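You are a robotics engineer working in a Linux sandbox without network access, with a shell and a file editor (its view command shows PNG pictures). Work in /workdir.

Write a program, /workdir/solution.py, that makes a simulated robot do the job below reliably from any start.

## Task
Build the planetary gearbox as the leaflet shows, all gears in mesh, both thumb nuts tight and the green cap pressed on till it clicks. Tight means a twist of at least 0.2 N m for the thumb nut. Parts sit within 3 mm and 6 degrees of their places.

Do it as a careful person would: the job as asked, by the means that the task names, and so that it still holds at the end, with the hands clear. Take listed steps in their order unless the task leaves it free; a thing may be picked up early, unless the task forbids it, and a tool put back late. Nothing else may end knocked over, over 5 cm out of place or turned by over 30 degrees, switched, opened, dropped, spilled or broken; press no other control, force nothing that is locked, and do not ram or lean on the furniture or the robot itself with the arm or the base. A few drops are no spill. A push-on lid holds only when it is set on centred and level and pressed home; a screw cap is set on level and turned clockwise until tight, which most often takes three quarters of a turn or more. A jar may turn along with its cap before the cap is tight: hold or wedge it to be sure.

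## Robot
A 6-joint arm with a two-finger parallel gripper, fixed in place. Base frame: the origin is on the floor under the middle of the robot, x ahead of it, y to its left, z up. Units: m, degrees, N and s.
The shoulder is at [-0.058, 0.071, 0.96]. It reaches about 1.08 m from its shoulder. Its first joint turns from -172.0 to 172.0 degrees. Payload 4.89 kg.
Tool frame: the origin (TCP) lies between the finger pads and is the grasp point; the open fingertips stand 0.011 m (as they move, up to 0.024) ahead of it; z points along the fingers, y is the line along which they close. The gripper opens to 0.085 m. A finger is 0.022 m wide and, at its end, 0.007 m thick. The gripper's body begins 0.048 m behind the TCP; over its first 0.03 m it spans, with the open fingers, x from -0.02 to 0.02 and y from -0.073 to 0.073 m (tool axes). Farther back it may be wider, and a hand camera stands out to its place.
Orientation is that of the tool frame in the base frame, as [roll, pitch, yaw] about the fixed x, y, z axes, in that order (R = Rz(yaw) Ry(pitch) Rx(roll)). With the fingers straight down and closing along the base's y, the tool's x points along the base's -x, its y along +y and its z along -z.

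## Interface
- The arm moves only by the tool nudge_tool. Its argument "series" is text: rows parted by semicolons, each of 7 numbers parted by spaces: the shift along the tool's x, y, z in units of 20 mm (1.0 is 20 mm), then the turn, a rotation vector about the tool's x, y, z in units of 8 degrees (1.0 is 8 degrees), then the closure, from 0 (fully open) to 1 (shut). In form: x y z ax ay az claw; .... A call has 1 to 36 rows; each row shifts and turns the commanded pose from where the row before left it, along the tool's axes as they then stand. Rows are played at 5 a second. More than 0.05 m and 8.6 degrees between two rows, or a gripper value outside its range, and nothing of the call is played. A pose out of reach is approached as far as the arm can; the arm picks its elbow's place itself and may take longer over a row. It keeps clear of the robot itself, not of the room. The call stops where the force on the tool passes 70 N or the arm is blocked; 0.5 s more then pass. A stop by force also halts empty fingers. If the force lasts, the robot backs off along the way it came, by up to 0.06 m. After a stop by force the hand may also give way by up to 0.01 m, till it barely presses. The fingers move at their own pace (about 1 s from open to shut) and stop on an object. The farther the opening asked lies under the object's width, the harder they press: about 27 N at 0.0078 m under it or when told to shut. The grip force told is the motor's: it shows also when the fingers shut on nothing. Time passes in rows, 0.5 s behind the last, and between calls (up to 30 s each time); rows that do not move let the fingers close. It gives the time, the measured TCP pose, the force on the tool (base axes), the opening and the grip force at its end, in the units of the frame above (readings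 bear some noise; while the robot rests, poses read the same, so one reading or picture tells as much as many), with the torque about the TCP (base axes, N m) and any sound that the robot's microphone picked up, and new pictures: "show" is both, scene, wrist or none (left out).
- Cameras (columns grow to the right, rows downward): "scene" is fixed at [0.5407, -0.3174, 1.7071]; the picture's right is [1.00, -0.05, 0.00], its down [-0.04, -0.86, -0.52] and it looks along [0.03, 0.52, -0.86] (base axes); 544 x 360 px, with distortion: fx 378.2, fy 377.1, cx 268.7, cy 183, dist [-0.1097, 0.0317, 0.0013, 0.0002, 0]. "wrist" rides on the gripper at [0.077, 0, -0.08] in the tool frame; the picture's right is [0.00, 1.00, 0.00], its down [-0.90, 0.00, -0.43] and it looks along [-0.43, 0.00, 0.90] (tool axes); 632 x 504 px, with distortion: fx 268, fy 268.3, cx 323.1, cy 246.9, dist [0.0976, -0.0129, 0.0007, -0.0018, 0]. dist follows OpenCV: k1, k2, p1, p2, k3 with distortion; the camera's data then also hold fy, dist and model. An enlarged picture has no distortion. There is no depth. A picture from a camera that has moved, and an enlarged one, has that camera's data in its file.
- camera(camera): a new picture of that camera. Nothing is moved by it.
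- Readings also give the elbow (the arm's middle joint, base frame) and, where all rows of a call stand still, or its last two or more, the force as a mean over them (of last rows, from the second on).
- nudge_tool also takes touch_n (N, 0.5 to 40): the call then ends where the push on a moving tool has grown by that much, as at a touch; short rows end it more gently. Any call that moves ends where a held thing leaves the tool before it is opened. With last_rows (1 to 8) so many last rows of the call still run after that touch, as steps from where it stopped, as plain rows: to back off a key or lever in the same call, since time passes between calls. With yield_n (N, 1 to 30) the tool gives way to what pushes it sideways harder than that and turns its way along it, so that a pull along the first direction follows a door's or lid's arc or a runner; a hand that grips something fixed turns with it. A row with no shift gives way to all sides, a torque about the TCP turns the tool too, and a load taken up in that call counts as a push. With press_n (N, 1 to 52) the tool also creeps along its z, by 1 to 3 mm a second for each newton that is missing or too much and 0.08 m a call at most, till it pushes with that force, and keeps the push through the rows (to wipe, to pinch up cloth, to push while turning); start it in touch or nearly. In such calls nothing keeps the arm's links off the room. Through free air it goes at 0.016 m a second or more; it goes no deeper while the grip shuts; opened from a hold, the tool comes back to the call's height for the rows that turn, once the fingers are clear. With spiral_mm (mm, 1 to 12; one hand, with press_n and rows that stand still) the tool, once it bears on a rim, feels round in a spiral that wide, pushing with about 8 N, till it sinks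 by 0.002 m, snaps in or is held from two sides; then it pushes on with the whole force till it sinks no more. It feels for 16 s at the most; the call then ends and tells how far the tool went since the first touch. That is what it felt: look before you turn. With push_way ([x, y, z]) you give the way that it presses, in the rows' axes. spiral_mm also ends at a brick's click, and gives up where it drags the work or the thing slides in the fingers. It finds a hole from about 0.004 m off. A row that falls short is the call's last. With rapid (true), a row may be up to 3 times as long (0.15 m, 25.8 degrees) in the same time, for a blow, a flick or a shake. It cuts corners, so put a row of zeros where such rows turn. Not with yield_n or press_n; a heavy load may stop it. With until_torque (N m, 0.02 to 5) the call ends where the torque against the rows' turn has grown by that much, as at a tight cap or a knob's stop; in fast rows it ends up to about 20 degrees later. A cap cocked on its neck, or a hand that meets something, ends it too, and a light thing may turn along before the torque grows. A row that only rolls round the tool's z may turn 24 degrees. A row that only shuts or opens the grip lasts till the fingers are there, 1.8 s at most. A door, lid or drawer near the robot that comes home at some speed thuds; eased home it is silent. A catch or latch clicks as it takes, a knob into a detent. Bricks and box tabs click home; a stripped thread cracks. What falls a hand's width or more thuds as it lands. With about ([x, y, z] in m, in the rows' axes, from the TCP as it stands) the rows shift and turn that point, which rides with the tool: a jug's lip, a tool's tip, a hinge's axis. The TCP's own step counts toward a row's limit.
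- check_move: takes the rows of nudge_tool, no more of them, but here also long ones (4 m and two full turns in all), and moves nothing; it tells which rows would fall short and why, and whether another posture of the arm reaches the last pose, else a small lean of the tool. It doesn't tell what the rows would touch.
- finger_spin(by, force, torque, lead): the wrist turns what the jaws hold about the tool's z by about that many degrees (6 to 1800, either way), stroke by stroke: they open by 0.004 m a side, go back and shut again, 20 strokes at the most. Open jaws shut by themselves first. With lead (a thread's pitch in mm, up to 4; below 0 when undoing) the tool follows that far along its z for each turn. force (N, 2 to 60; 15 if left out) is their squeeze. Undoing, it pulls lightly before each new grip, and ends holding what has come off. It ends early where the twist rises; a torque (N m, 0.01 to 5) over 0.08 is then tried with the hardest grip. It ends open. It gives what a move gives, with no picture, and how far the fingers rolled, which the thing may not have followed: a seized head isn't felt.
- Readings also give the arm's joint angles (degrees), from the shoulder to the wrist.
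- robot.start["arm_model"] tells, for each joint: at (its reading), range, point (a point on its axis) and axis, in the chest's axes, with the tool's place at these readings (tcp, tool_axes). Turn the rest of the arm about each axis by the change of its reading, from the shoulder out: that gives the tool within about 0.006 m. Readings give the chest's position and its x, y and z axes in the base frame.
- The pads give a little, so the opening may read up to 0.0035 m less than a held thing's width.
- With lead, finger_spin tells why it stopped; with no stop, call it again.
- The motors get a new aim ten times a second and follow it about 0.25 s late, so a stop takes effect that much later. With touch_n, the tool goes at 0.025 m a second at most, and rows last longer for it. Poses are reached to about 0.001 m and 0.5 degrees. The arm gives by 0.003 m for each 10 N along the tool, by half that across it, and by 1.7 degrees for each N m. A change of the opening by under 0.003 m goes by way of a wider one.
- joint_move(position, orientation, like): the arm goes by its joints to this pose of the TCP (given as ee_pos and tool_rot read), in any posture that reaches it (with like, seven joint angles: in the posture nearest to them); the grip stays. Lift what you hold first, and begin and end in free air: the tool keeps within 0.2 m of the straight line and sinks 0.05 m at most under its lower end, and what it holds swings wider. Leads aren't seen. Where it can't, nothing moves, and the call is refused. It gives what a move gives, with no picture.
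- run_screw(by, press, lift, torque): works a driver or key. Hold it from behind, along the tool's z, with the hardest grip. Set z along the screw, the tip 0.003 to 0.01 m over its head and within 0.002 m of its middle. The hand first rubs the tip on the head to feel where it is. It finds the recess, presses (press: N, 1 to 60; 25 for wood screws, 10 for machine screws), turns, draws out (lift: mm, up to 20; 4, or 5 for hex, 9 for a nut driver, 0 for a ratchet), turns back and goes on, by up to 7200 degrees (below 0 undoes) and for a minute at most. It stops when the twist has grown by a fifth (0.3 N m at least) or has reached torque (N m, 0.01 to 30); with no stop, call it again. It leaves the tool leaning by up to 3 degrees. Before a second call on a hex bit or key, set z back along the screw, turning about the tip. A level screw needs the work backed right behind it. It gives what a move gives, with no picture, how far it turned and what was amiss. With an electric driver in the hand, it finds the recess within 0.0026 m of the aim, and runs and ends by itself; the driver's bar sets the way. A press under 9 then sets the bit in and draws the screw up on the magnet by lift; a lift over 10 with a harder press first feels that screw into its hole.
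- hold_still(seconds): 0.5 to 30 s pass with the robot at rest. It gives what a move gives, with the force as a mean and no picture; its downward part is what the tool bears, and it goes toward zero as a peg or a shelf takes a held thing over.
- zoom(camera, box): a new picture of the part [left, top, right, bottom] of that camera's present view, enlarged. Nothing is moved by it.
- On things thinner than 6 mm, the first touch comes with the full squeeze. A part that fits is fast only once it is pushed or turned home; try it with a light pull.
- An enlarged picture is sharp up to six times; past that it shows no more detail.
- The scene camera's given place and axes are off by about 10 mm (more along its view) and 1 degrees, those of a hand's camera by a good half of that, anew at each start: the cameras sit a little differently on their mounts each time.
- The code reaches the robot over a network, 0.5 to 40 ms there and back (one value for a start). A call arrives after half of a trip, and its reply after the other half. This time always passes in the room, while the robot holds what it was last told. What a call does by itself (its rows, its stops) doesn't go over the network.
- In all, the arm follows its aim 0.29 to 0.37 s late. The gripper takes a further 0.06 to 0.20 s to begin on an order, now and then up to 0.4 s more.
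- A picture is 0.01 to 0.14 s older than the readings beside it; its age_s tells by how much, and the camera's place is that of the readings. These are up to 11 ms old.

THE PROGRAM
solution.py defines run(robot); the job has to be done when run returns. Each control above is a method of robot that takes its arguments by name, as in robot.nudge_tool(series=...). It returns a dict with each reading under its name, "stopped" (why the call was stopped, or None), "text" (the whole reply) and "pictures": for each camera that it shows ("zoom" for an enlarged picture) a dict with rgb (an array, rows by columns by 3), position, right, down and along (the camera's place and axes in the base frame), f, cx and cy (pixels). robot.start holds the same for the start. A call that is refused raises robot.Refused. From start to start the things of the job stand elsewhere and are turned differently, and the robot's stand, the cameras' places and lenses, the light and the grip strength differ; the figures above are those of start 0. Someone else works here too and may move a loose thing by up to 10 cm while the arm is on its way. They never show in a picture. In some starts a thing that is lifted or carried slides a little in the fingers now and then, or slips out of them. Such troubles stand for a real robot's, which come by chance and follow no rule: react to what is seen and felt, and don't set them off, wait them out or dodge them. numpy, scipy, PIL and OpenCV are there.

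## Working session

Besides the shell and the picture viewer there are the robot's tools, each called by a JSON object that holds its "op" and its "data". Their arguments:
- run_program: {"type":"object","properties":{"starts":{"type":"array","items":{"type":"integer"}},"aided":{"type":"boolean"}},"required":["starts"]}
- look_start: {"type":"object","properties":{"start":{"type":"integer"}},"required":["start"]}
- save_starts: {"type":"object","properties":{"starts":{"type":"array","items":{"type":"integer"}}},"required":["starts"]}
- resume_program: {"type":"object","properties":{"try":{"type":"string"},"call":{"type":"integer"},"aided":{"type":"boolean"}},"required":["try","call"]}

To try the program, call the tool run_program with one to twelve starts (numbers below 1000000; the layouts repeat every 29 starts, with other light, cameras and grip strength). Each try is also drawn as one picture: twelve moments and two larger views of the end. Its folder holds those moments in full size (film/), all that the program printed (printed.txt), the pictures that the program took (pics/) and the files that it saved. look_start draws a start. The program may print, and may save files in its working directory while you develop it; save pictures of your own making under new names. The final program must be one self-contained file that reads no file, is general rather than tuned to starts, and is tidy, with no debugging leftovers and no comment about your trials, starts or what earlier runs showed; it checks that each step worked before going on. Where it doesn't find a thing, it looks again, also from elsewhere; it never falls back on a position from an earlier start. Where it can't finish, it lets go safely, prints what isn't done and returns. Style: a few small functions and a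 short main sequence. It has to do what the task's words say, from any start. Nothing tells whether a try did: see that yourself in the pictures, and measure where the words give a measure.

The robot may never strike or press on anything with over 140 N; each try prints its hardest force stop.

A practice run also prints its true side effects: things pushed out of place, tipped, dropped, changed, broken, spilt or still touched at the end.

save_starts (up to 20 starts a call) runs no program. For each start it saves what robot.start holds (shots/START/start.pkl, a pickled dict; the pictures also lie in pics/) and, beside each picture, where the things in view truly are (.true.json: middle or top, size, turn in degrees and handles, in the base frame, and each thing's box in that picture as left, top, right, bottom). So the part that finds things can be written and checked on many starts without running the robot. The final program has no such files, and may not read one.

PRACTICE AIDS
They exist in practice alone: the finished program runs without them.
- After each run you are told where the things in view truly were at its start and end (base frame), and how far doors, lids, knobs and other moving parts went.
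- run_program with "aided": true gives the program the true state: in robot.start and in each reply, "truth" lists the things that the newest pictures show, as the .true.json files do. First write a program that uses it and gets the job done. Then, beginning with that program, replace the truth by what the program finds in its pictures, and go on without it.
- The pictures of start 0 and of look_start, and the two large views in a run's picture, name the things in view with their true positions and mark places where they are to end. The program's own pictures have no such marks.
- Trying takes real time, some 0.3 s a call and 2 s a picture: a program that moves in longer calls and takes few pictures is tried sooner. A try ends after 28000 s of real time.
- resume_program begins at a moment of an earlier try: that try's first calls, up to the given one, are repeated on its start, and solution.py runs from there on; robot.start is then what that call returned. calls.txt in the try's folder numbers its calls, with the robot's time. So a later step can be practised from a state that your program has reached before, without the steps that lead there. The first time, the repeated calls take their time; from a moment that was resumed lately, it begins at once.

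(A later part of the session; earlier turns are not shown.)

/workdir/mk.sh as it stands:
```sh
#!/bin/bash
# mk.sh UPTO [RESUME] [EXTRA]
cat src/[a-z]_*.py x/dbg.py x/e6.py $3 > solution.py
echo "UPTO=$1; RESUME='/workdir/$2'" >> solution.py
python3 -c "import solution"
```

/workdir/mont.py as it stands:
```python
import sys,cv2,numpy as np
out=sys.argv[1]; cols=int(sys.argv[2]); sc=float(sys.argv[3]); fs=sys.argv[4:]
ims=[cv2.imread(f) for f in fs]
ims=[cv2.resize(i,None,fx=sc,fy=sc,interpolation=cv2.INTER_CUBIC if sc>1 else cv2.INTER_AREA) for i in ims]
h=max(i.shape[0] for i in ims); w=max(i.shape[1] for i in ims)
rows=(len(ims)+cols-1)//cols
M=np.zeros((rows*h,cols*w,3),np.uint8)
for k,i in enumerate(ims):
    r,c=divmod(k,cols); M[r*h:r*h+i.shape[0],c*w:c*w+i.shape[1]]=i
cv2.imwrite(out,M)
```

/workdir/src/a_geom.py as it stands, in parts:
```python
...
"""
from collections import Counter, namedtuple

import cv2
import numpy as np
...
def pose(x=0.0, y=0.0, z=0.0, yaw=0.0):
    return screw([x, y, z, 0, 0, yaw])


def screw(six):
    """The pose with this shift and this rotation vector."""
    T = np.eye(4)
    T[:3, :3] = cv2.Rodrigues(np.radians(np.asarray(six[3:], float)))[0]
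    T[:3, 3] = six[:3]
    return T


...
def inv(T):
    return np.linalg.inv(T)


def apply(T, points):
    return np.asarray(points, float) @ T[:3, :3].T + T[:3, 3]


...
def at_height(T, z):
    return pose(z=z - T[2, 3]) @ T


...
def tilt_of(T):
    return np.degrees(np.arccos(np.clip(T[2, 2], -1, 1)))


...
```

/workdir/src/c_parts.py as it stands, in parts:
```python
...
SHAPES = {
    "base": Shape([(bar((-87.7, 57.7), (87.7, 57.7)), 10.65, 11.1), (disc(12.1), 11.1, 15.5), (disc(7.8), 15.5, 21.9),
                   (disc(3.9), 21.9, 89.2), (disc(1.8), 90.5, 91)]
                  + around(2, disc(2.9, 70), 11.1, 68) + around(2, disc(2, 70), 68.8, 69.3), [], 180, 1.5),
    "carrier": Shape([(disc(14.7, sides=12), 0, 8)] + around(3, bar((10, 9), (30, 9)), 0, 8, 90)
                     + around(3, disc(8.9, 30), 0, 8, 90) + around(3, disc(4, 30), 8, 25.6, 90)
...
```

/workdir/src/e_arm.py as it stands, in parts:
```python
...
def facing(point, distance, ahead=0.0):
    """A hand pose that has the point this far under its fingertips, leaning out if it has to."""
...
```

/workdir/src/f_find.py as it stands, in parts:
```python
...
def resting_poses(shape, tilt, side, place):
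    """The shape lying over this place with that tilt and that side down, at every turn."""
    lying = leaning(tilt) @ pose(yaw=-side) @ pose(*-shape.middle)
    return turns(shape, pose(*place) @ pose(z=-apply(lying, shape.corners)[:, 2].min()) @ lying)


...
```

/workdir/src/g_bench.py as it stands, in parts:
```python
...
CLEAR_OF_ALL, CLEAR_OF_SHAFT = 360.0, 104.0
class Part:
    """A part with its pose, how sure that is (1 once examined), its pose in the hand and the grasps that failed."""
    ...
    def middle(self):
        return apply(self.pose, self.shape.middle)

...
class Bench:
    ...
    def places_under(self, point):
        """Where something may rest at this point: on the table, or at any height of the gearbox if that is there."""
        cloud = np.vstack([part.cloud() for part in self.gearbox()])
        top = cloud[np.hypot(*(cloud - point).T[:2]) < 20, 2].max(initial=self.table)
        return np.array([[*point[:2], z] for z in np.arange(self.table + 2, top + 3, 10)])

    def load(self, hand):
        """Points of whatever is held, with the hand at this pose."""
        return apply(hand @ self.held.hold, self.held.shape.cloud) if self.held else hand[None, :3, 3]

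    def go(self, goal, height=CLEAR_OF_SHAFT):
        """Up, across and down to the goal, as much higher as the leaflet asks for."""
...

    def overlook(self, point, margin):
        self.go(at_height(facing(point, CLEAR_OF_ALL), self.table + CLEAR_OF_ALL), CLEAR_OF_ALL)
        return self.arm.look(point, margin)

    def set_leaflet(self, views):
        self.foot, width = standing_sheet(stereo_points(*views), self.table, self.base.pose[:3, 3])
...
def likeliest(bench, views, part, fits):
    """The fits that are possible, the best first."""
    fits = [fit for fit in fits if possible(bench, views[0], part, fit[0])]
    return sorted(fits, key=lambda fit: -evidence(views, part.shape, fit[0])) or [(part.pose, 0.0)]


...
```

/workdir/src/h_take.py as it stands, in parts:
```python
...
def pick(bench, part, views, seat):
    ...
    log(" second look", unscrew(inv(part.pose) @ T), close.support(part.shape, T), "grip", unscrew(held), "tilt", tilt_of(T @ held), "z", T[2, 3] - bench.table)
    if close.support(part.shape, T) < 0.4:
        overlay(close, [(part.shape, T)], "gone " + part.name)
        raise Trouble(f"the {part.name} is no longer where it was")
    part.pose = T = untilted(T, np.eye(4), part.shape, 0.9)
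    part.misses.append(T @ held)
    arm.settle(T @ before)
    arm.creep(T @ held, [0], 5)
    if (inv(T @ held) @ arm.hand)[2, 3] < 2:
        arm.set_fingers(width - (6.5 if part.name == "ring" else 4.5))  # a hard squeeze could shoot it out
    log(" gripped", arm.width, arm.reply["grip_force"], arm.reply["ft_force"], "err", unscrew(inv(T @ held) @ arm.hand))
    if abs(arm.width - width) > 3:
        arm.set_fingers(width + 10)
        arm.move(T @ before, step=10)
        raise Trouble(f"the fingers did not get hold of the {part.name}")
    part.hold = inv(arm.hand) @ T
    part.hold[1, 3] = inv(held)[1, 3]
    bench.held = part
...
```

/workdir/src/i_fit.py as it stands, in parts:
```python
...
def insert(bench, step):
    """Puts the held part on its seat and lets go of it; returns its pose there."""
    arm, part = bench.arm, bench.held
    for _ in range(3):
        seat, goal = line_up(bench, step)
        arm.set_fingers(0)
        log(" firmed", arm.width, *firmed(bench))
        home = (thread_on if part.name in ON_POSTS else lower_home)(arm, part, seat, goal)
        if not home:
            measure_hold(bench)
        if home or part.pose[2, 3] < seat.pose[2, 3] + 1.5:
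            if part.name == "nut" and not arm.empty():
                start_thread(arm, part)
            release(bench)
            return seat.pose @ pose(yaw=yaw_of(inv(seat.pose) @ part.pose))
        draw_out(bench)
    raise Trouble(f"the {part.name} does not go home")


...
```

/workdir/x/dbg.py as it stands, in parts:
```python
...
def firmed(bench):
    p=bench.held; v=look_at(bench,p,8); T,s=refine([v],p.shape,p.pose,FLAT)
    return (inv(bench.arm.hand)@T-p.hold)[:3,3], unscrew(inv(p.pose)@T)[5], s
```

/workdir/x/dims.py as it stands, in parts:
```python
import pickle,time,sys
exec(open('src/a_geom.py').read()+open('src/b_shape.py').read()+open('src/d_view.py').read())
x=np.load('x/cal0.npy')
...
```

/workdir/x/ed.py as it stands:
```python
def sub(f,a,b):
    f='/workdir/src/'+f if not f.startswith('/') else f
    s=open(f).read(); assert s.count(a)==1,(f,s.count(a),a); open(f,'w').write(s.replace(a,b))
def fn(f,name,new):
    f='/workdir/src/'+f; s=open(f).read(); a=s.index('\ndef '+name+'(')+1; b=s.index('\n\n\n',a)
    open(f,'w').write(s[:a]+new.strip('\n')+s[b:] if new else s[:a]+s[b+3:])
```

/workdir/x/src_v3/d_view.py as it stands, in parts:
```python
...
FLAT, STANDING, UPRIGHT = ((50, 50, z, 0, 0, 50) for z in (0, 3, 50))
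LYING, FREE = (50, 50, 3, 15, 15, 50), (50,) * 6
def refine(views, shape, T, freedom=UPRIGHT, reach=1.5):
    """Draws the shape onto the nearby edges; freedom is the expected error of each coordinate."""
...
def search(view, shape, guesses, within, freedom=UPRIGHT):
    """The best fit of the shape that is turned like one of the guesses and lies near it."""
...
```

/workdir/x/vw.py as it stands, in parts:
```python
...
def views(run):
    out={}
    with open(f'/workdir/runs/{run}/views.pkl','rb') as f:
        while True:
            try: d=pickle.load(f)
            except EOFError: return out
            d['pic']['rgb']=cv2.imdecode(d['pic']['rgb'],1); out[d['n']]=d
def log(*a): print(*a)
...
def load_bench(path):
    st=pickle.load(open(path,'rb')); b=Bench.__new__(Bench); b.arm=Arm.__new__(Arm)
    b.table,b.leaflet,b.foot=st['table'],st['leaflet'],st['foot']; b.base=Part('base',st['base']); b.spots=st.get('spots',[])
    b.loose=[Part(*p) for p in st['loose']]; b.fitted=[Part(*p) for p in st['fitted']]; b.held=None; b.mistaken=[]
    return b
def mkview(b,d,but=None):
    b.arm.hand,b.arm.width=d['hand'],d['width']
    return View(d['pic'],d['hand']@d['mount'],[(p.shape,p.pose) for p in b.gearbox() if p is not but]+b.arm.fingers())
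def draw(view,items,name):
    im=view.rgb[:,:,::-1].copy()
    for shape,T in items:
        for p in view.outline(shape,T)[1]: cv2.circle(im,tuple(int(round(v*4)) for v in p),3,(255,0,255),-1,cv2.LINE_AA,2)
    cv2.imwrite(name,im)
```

```bash
cd /workdir && cp -r src x/src_v4 && cat > /tmp/e.py <<'EOF'
exec(open('/workdir/x/ed.py').read())
sub('a_geom.py',"from collections import Counter, namedtuple\n","from collections import Counter, namedtuple\nfrom contextlib import suppress\n")
sub('g_bench.py','''    def overlook(self, point, margin):
        self.go(at_height(facing(point, CLEAR_OF_ALL), self.table + CLEAR_OF_ALL), CLEAR_OF_ALL)
''','''    def overlook(self, point, margin):
        """A picture from high over the point, or from as near there as the arm gets."""
        with suppress(Trouble):
            self.go(at_height(facing(point, CLEAR_OF_ALL), self.table + CLEAR_OF_ALL), CLEAR_OF_ALL)
''')
sub('h_take.py',"    if (inv(T @ held) @ arm.hand)[2, 3] < 2:\n","    if (inv(T @ held) @ arm.hand)[2, 3] < 2 * len(part.misses):\n")
EOF
python3 /tmp/e.py; for s in 3 4 5 6 8 9 11 12 13 17; do echo "== $s"; ./lg.sh 029_start$s | grep -A4 "DROPPED ring" | cut -c1-200; done
```

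```text
== 3
[636.0 c366] ######## DROPPED ring [502.44 321. 853.61] 66.65
[636.0 c366] TROUBLE dropped
[636.0 c366] LOST ring [451.32 357.16 883.44]
[639.3 c368] examine ring [453.93 356.6 747.68] 0:0.34/-33
[642.7 c370] twice 8:0.27
== 4
[656.3 c395] ######## DROPPED ring [379.62 307.33 854.86] 99.82
[656.3 c395] TROUBLE dropped
[656.3 c395] LOST ring [422.36 261.36 885.16]
[660.8 c397] examine ring [419.93 262.44 762.52] 0:0.21/-57 0:0.21/-62 0:0.14/-116
[668.9 c400] patch ring [490.69 515.86 743.45] 0.0 0.11
== 5
[576.0 c345] ######## DROPPED ring [570.83 434.62 855.33] 90.19
[576.0 c345] TROUBLE dropped
[576.0 c345] LOST ring [615.18 390.06 886.48]
[580.4 c347] examine ring [612.7 391.08 782.37] 0:0.21/-56 0:0.21/-61 0:0.18/-109 0:0.15/-117
[592.6 c350] patch ring [669.11 621.17 742.39] 0.0 0.15
== 6
[572.6 c346] ######## DROPPED ring [638.57 210.05 856.24] 119.22
[572.6 c346] TROUBLE dropped
[572.6 c346] LOST ring [633.53 273.07 886.26]
[576.6 c348] examine ring [634.79 270.72 777.4] 0:0.22/-57 0:0.21/-63 0:0.24/-80 0:0.18/-107
[588.1 c351] patch ring [751.97 490.03 741.89] 0.0 0.21
== 8
[663.7 c382] ######## DROPPED ring [604.8 395.76 853.55] 46.24
[663.7 c382] TROUBLE dropped
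[663.7 c382] LOST ring [561.81 443.02 883.87]
[667.3 c384] examine ring [564.23 441.91 752.74] 0:0.30/-47 0:0.28/-55
[671.8 c386] twice 1:0.26 3:0.27
== 9
[572.1 c337] ######## DROPPED ring [606.84 316.52 853.23] 86.15
[572.1 c337] TROUBLE dropped
[572.1 c337] LOST ring [649.75 270.45 883.77]
[576.8 c339] examine ring [647.32 271.56 782.59] 0:0.30/-36 0:0.23/-78 0:0.20/-101 0:0.20/-101
[588.4 c341] twice 3:0.26 2:0.20 2:0.13 4:0.16 3:0.13 5:0.14
== 11
[593.2 c340] ######## DROPPED ring [601.55 323.39 854.93] 46.45
[593.2 c340] TROUBLE dropped
[593.2 c340] LOST ring [558.68 369.65 885.2]
[596.6 c342] examine ring [561.12 368.54 752.58] 0:0.34/-29 0:0.30/-41
[601.1 c344] twice 9:0.39 7:0.32
== 12
[642.0 c359] ######## DROPPED ring [507.17 424.21 852.72] 92.96
[642.0 c359] TROUBLE dropped
[642.0 c359] LOST ring [549.92 378.22 883.42]
[646.5 c361] examine ring [547.47 379.3 772.33] 0:0.21/-55 0:0.19/-87 0:0.18/-111 0:0.16/-114
[656.8 c364] patch ring [637.88 668.16 744.78] 0.0 0.13
== 13
[572.1 c334] ######## DROPPED ring [576.67 269.2 853.74] 91.16
[572.1 c334] TROUBLE dropped
[572.1 c334] LOST ring [619.62 222.4 884.71]
[577.0 c336] examine ring [617.18 223.52 782.55] 0:0.20/-62 0:0.24/-86 0:0.22/-89 0:0.22/-92
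[589.5 c339] patch ring [780.75 401.42 745.52] 0.0 0.27
== 17
[565.3 c316] ######## DROPPED ring [515.17 321.15 854.47] 71.55
[565.3 c316] TROUBLE dropped
[565.3 c316] LOST ring [460.28 291.19 885.23]
[567.6 c318] examine ring [461.92 293.3 752.36] 0:0.24/-79 0:0.21/-91
[573.1 c321] patch ring [551.15 521.57 740.75] 0.0 0.2
```

```bash
cd /workdir && cat > /tmp/r.py <<'EOF'
exec(open('/workdir/x/vw.py').read())
import re
from multiprocessing import Pool
cv2.setNumThreads(1)
def job(s):
    run=f'029_start{s}'; txt=open(f'/workdir/runs/{run}/log.txt').read().split('\n')
    i=[k for k,l in enumerate(txt) if 'DROPPED ring' in l][0]
    n=int(re.search(r'c(\d+)\]',[l for l in txt[i:] if 'examine ring' in l][0]).group(1))
    lost=np.array(re.search(r'LOST ring \[(.*)\]',txt[i+2]).group(1).split(),float)
    b=load_bench(f'/workdir/runs/{run}/state11.pkl'); V=views(run); d=V[n]
    pickle.dump((b.table,d,lost),open(f'/tmp/ring{s}.pkl','wb'))
    v=mkview(b,d); cv2.imwrite(f'/workdir/v/r{s}.png',v.rgb[:,:,::-1])
    return s,n,[t for t in (d['truth'] or []) if 'ring' in str(t)][:2]
with Pool(5) as p:
    for r in p.map(job,[3,4,5,6,8,9,11,12,13,17]): print(str(r)[:500])
EOF
python3 /tmp/r.py; python3 mont.py v/m.png 4 0.6 v/r{3,4,5,6,8,9,11,12,13,17}.png; nproc
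```

```text
(3, 368, [{'name': 'ring gear', 'centre': [0.437, 0.353, 0.755], 'size': [0.16, 0.109, 0.011], 'yaw': -36.0, 'tilt': 4, 'foot_top_z': [0.743, 0.767]}, {'name': 'ring gear', 'centre': [0.564, 0.294, 0.768], 'size': [0.16, 0.109, 0.011], 'yaw': -42.0, 'tilt': 0, 'foot_top_z': [0.763, 0.774]}])
(4, 397, [{'name': 'ring gear', 'centre': [0.457, 0.296, 0.762], 'size': [0.16, 0.109, 0.011], 'yaw': -37.0, 'tilt': 18, 'foot_top_z': [0.736, 0.788]}, {'name': 'ring gear', 'centre': [0.41, 0.212, 0.769], 'size': [0.16, 0.109, 0.011], 'yaw': -21.0, 'tilt': 5, 'foot_top_z': [0.759, 0.779]}])
(5, 347, [{'name': 'ring gear', 'centre': [0.635, 0.39, 0.8], 'size': [0.16, 0.109, 0.011], 'yaw': -45.0, 'tilt': 48, 'foot_top_z': [0.728, 0.872]}, {'name': 'ring gear', 'centre': [0.625, 0.362, 0.768], 'size': [0.16, 0.109, 0.011], 'yaw': -45.0, 'tilt': 0, 'foot_top_z': [0.763, 0.774]}])
(6, 348, [{'name': 'ring gear', 'centre': [0.585, 0.317, 0.768], 'size': [0.16, 0.109, 0.011], 'yaw': -45.0, 'tilt': 0, 'foot_top_z': [0.763, 0.774]}, {'name': 'ring gear', 'centre': [0.659, 0.288, 0.766], 'size': [0.16, 0.109, 0.011], 'yaw': -117.0, 'tilt': 22, 'foot_top_z': [0.737, 0.795]}])
(8, 384, [{'name': 'ring gear', 'centre': [0.576, 0.43, 0.769], 'size': [0.16, 0.109, 0.011], 'yaw': -38.0, 'tilt': 15, 'foot_top_z': [0.74, 0.799]}, {'name': 'ring gear', 'centre': [0.621, 0.352, 0.768], 'size': [0.16, 0.109, 0.011], 'yaw': -45.0, 'tilt': 0, 'foot_top_z': [0.763, 0.774]}])
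(9, 339, [{'name': 'ring gear', 'centre': [0.668, 0.277, 0.778], 'size': [0.16, 0.109, 0.011], 'yaw': -52.0, 'tilt': 26, 'foot_top_z': [0.734, 0.821]}, {'name': 'ring gear', 'centre': [0.656, 0.246, 0.769], 'size': [0.16, 0.109, 0.011], 'yaw': -45.0, 'tilt': 4, 'foot_top_z': [0.76, 0.778]}])
(11, 342, [{'name': 'ring gear', 'centre': [0.562, 0.358, 0.771], 'size': [0.16, 0.109, 0.011], 'yaw': -51.0, 'tilt': 16, 'foot_top_z': [0.742, 0.8]}, {'name': 'ring gear', 'centre': [0.636, 0.291, 0.768], 'size': [0.16, 0.109, 0.011], 'yaw': -50.0, 'tilt': 0, 'foot_top_z': [0.763, 0.774]}])
(12, 361, [{'name': 'ring gear', 'centre': [0.563, 0.364, 0.78], 'size': [0.16, 0.109, 0.011], 'yaw': -54.0, 'tilt': 30, 'foot_top_z': [0.737, 0.823]}, {'name': 'ring gear', 'centre': [0.544, 0.339, 0.768], 'size': [0.16, 0.109, 0.011], 'yaw': -53.0, 'tilt': 1, 'foot_top_z': [0.762, 0.775]}])
(13, 336, [{'name': 'ring gear', 'centre': [0.65, 0.244, 0.774], 'size': [0.16, 0.109, 0.011], 'yaw': -30.0, 'tilt': 32, 'foot_top_z': [0.736, 0.811]}, {'name': 'ring gear', 'centre': [0.628, 0.194, 0.768], 'size': [0.16, 0.109, 0.011], 'yaw': -48.0, 'tilt': 0, 'foot_top_z': [0.763, 0.774]}])
(17, 318, [{'name': 'ring gear', 'centre': [0.449, 0.281, 0.763], 'size': [0.16, 0.109, 0.011], 'yaw': -151.0, 'tilt': 18, 'foot_top_z': [0.728, 0.797]}, {'name': 'ring gear', 'centre': [0.55, 0.259, 0.769], 'size': [0.16, 0.109, 0.011], 'yaw': -154.0, 'tilt': 3, 'foot_top_z': [0.76, 0.777]}])
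2
```

View /workdir/v/m.png

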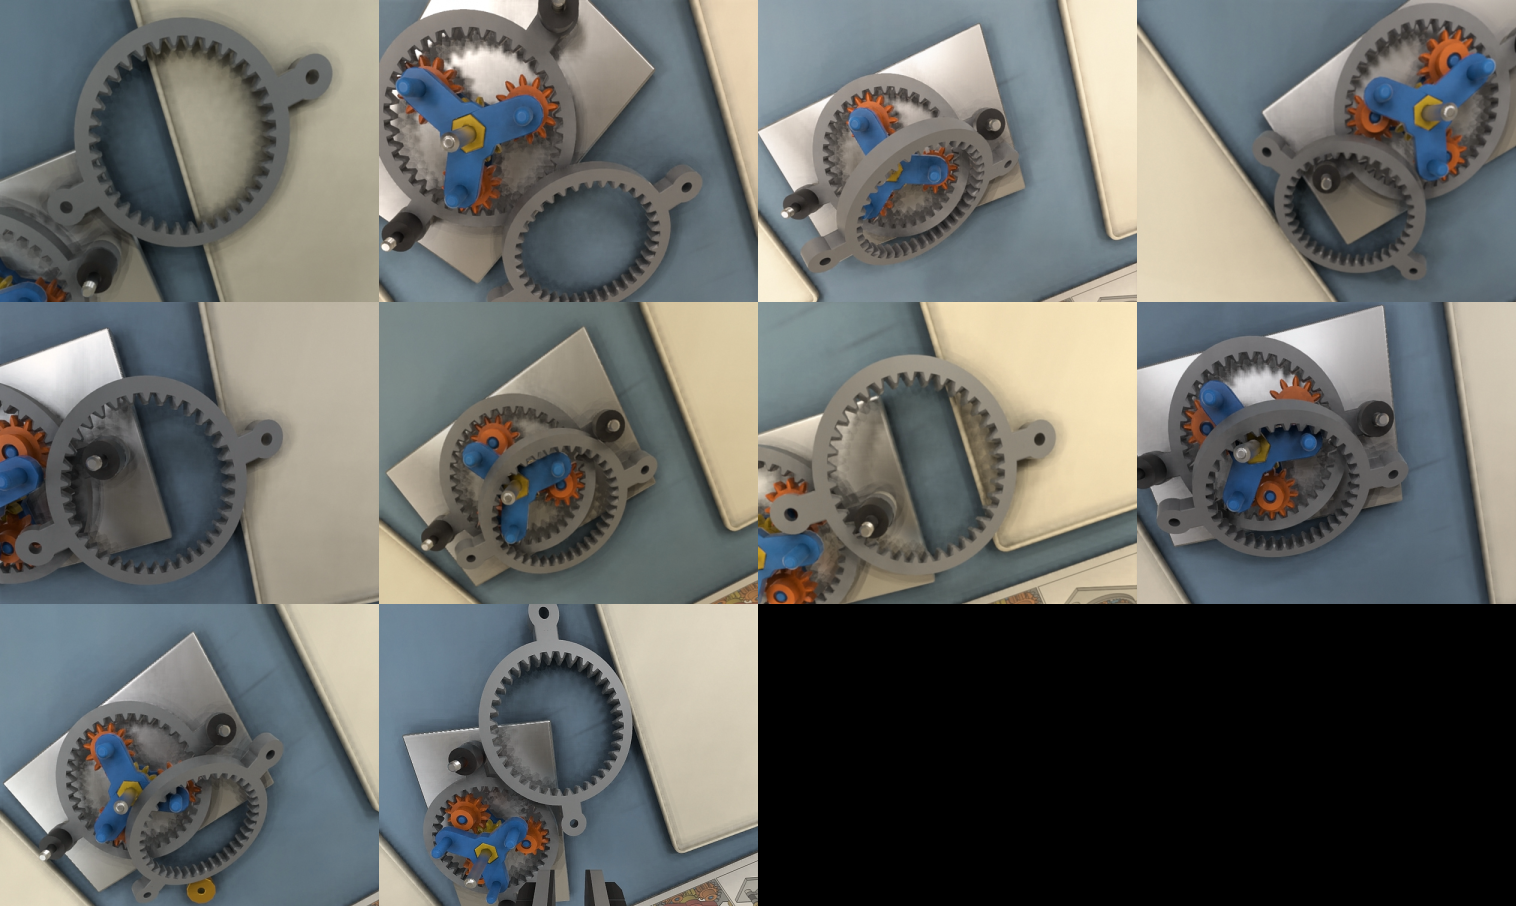

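```bash
cd /workdir && cat > /tmp/r2.py <<'EOF'
exec(open('/workdir/x/vw.py').read())
from multiprocessing import Pool
cv2.setNumThreads(1)
R=[(0,0)]+[(t,s) for t in (17,34) for s in (0,45,90,135)]
def job(s):
    b=load_bench(f'/workdir/runs/029_start{s}/state11.pkl'); _,d,lost=pickle.load(open(f'/tmp/ring{s}.pkl','rb'))
    v=mkview(b,d); sh=SHAPES['ring']; part=Part('ring',pose(*lost)); places=b.places_under(part.middle()); t0=time.process_time()
    fits=[search(v,sh,resting_poses(sh,t,sd,pl),44,LYING if t else STANDING) for pl in places for t,sd in R]
    fits=likeliest(b,[v],part,fits)
    tr=min([t for t in d['truth'] if 'ring' in t['name']],key=lambda t:-np.linalg.norm(np.array(t['centre'])*1000-b.base.pose[:3,3]-[0,0,28]))
    draw(v,[(sh,fits[0][0])],f'/workdir/v/r{s}.png')
    return s,len(places),round(time.process_time()-t0),tr['tilt'],[(round(tilt_of(T)),round(float(su),2),(apply(T,sh.middle)-np.array(tr['centre'])*1000).round().tolist()) for T,su in fits[:3]]
with Pool(2) as p:
    for r in p.imap(job,[3,4,5,6,8,9,11,12,13,17]): print(*r,flush=True)
EOF
OMP_NUM_THREADS=1 OPENBLAS_NUM_THREADS=1 timeout 560 python3 /tmp/r2.py; python3 mont.py v/m.png 4 0.6 v/r{3,4,5,6,8,9,11,12,13,17}.png
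```

```text
3 1 9 4 [(14, 0.43, [-1.0, -2.0, 1.0]), (13, 0.41, [-2.0, 0.0, 6.0]), (0, 0.32, [-1.0, 1.0, -9.0])]
4 4 38 18 [(23, 0.36, [-49.0, -82.0, 8.0]), (25, 0.31, [-51.0, -81.0, 13.0]), (20, 0.23, [-51.0, -83.0, 39.0])]
5 8 77 48 [(36, 0.26, [-4.0, -5.0, 53.0]), (0, 0.27, [2.0, -7.0, -51.0]), (39, 0.29, [-12.0, -35.0, 29.0])]
6 7 73 22 [(14, 0.32, [-7.0, -2.0, -1.0]), (0, 0.2, [-74.0, 14.0, 32.0]), (14, 0.19, [-65.0, 17.0, 29.0])]
8 2 21 15 [(15, 0.87, [1.0, -0.0, 1.0]), (15, 0.87, [1.0, -0.0, 1.0]), (15, 0.87, [1.0, -0.0, 1.0])]
9 8 90 26 [(24, 0.29, [-14.0, -31.0, -6.0]), (37, 0.24, [-10.0, -16.0, 79.0]), (0, 0.23, [3.0, -5.0, -26.0])]
11 1 11 16 [(20, 0.52, [-1.0, 1.0, 2.0]), (17, 0.49, [-1.0, -0.0, -1.0]), (22, 0.39, [-3.0, 2.0, 6.0])]
12 5 56 30 [(31, 0.84, [-0.0, -0.0, 0.0]), (30, 0.57, [1.0, -1.0, -1.0]), (22, 0.29, [-19.0, -29.0, 19.0])]
13 8 73 32 [(36, 0.29, [-15.0, -25.0, 77.0]), (30, 0.27, [-14.0, -30.0, 57.0]), (32, 0.32, [-26.0, -48.0, 4.0])]
17 2 19 18 [(18, 0.88, [-0.0, 0.0, -1.0]), (18, 0.88, [-0.0, 0.0, -1.0]), (19, 0.87, [-0.0, 0.0, -0.0])]
```

```bash
cd /workdir && cat > /tmp/r3.py <<'EOF'
exec(open('/workdir/x/vw.py').read())
from multiprocessing import Pool
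cv2.setNumThreads(1)
def job(s):
    b=load_bench(f'/workdir/runs/029_start{s}/state11.pkl'); _,d,lost=pickle.load(open(f'/tmp/ring{s}.pkl','rb'))
    v=mkview(b,d); sh=SHAPES['ring']; part=Part('ring',pose(*lost)); places=b.places_under(part.middle()); t0=time.process_time()
    fits=[search(v,sh,resting_poses(sh,t,90,pl),44,LYING if t else STANDING) for pl in places[:3] for t in (0,10,20,30,42)]
    fits=likeliest(b,[v],part,fits)
    more=[]
    for T,_ in fits[:5]:
        T=refine([v],sh,T,FREE,5)[0]
        more.append(search(v,sh,[T@pose(yaw=y) for y in np.arange(0,180,3)],4,FREE))
    fits=likeliest(b,[v],part,fits+more)
    trs=[t for t in d['truth'] if 'ring' in t['name']]; tr=max(trs,key=lambda t:t['tilt'])
    draw(v,[(sh,fits[0][0])],f'/workdir/v/r{s}.png')
    return s,len(places),round(time.process_time()-t0),tr['tilt'],[(round(tilt_of(T)),round(float(su),2),(apply(T,sh.middle)-np.array(tr['centre'])*1000).round().tolist()) for T,su in fits[:3]]
with Pool(2) as p:
    for r in p.imap(job,[3,4,5,6,8,9,11,12,13,17]): print(*r,flush=True)
EOF
OMP_NUM_THREADS=1 OPENBLAS_NUM_THREADS=1 timeout 560 python3 /tmp/r3.py; python3 mont.py v/m.png 4 0.6 v/r{3,4,5,6,8,9,11,12,13,17}.png
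```

```text
3 1 10 4 [(4, 0.84, [0.0, -0.0, 1.0]), (4, 0.84, [0.0, -0.0, 1.0]), (4, 0.84, [0.0, -0.0, 1.0])]
4 4 17 18 [(8, 0.29, [-27.0, -15.0, -9.0]), (0, 0.23, [-21.0, -15.0, -13.0]), (42, 0.17, [-57.0, -84.0, 28.0])]
5 8 18 48 [(0, 0.27, [2.0, -7.0, -51.0]), (12, 0.23, [8.0, -6.0, -46.0]), (40, 0.2, [-7.0, -16.0, -12.0])]
6 7 20 22 [(15, 0.31, [-52.0, 1.0, -12.0]), (19, 0.3, [-52.0, 1.0, -12.0]), (26, 0.27, [-74.0, 20.0, 17.0])]
8 2 15 15 [(15, 0.87, [1.0, -0.0, 1.0]), (15, 0.87, [1.0, -0.0, 1.0]), (15, 0.87, [1.0, -0.0, 1.0])]
9 8 19 26 [(44, 0.33, [-8.0, -10.0, 10.0]), (43, 0.3, [-7.0, -9.0, 7.0]), (0, 0.24, [3.0, -5.0, -26.0])]
11 1 8 16 [(7, 0.39, [4.0, 4.0, -13.0]), (0, 0.29, [5.0, 4.0, -20.0]), (32, 0.24, [-4.0, -10.0, -3.0])]
12 5 21 30 [(31, 0.84, [-0.0, -0.0, 0.0]), (31, 0.84, [-0.0, -0.0, 0.0]), (31, 0.84, [-0.0, -0.0, 0.0])]
13 8 18 32 [(36, 0.23, [-26.0, -46.0, 2.0]), (44, 0.25, [-34.0, -49.0, 20.0]), (47, 0.22, [-34.0, -7.0, 25.0])]
17 2 15 18 [(18, 0.88, [-0.0, 0.0, -1.0]), (18, 0.88, [-0.0, 0.0, -1.0]), (18, 0.88, [-0.0, 0.0, -1.0])]
```

```bash
cd /workdir && cat > /tmp/r4.py <<'EOF'
exec(open('/workdir/x/vw.py').read())
from multiprocessing import Pool
cv2.setNumThreads(1)
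def job(s):
    b=load_bench(f'/workdir/runs/029_start{s}/state11.pkl'); _,d,lost=pickle.load(open(f'/tmp/ring{s}.pkl','rb'))
    v=mkview(b,d); sh=SHAPES['ring']; part=Part('ring',pose(*lost)); places=b.places_under(part.middle()); t0=time.process_time()
    rng=np.random.default_rng(0)
    fits=[search(v,sh,resting_poses(sh,t,sd,pl),44,FREE) for pl in places[:3] for t,sd in ((15,90),(30,90),(45,90),(20,0))]
    for spread in (10,7,4):
        fits=likeliest(b,[v],part,fits)[:5]
        if fits[0][1]>0.68: break
        fits+=[search(v,sh,[T@screw(six) for six in rng.normal(0,spread,(100,6))*[0,0,1,0.7,0.7,2]],20,FREE) for T,_ in fits]
    fits=likeliest(b,[v],part,fits)
    trs=[t for t in d['truth'] if 'ring' in t['name']]; tr=max(trs,key=lambda t:t['tilt'])
    draw(v,[(sh,fits[0][0])],f'/workdir/v/r{s}.png')
    return s,len(places),round(time.process_time()-t0),tr['tilt'],[(round(tilt_of(T)),round(float(su),2),(apply(T,sh.middle)-np.array(tr['centre'])*1000).round().tolist()) for T,su in fits[:3]]
with Pool(2) as p:
    for r in p.imap(job,[3,4,5,6,8,9,11,12,13,17]): print(*r,flush=True)
EOF
OMP_NUM_THREADS=1 OPENBLAS_NUM_THREADS=1 timeout 560 python3 /tmp/r4.py; python3 mont.py v/m.png 4 0.6 v/r{3,4,5,6,8,9,11,12,13,17}.png
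```

```text
3 1 10 4 [(4, 0.84, [0.0, -0.0, 1.0]), (4, 0.84, [0.0, -0.0, 1.0]), (10, 0.45, [0.0, -2.0, 0.0])]
4 4 35 18 [(27, 0.34, [-50.0, -79.0, 14.0]), (24, 0.29, [-52.0, -80.0, 16.0]), (29, 0.23, [-86.0, -25.0, 8.0])]
5 8 40 48 [(42, 0.22, [-7.0, -11.0, -23.0]), (43, 0.24, [-4.0, -21.0, -12.0]), (41, 0.21, [-6.0, -16.0, -13.0])]
6 7 33 22 [(22, 0.8, [-0.0, 0.0, -0.0]), (24, 0.42, [-2.0, -2.0, 7.0]), (18, 0.3, [-52.0, 1.0, -12.0])]
8 2 10 15 [(15, 0.87, [1.0, -0.0, 1.0]), (14, 0.56, [1.0, -1.0, 0.0]), (23, 0.39, [-1.0, -5.0, 3.0])]
9 8 40 26 [(45, 0.35, [-2.0, -5.0, -5.0]), (46, 0.32, [-7.0, -9.0, 0.0]), (40, 0.3, [-5.0, -6.0, -4.0])]
11 1 8 16 [(16, 0.86, [-0.0, 1.0, -0.0]), (15, 0.54, [0.0, 1.0, -0.0]), (15, 0.28, [-0.0, -3.0, 3.0])]
12 5 16 30 [(31, 0.84, [-0.0, -0.0, 0.0]), (31, 0.84, [-0.0, -0.0, 0.0]), (41, 0.28, [-8.0, -7.0, 1.0])]
13 8 35 32 [(21, 0.26, [-26.0, -13.0, 12.0]), (26, 0.24, [-28.0, -14.0, 18.0]), (40, 0.23, [-31.0, -22.0, 38.0])]
17 2 10 18 [(18, 0.88, [-0.0, 0.0, -1.0]), (18, 0.88, [0.0, 0.0, -1.0]), (19, 0.51, [-2.0, -0.0, 4.0])]
```

```bash
cd /workdir && python3 - <<'EOF'
exec(open('/workdir/x/ed.py').read())
sub('i_fit.py','        log(" firmed", arm.width, *firmed(bench))\n','')
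EOF
./mk.sh 20 none
```

```text
(no output)
```

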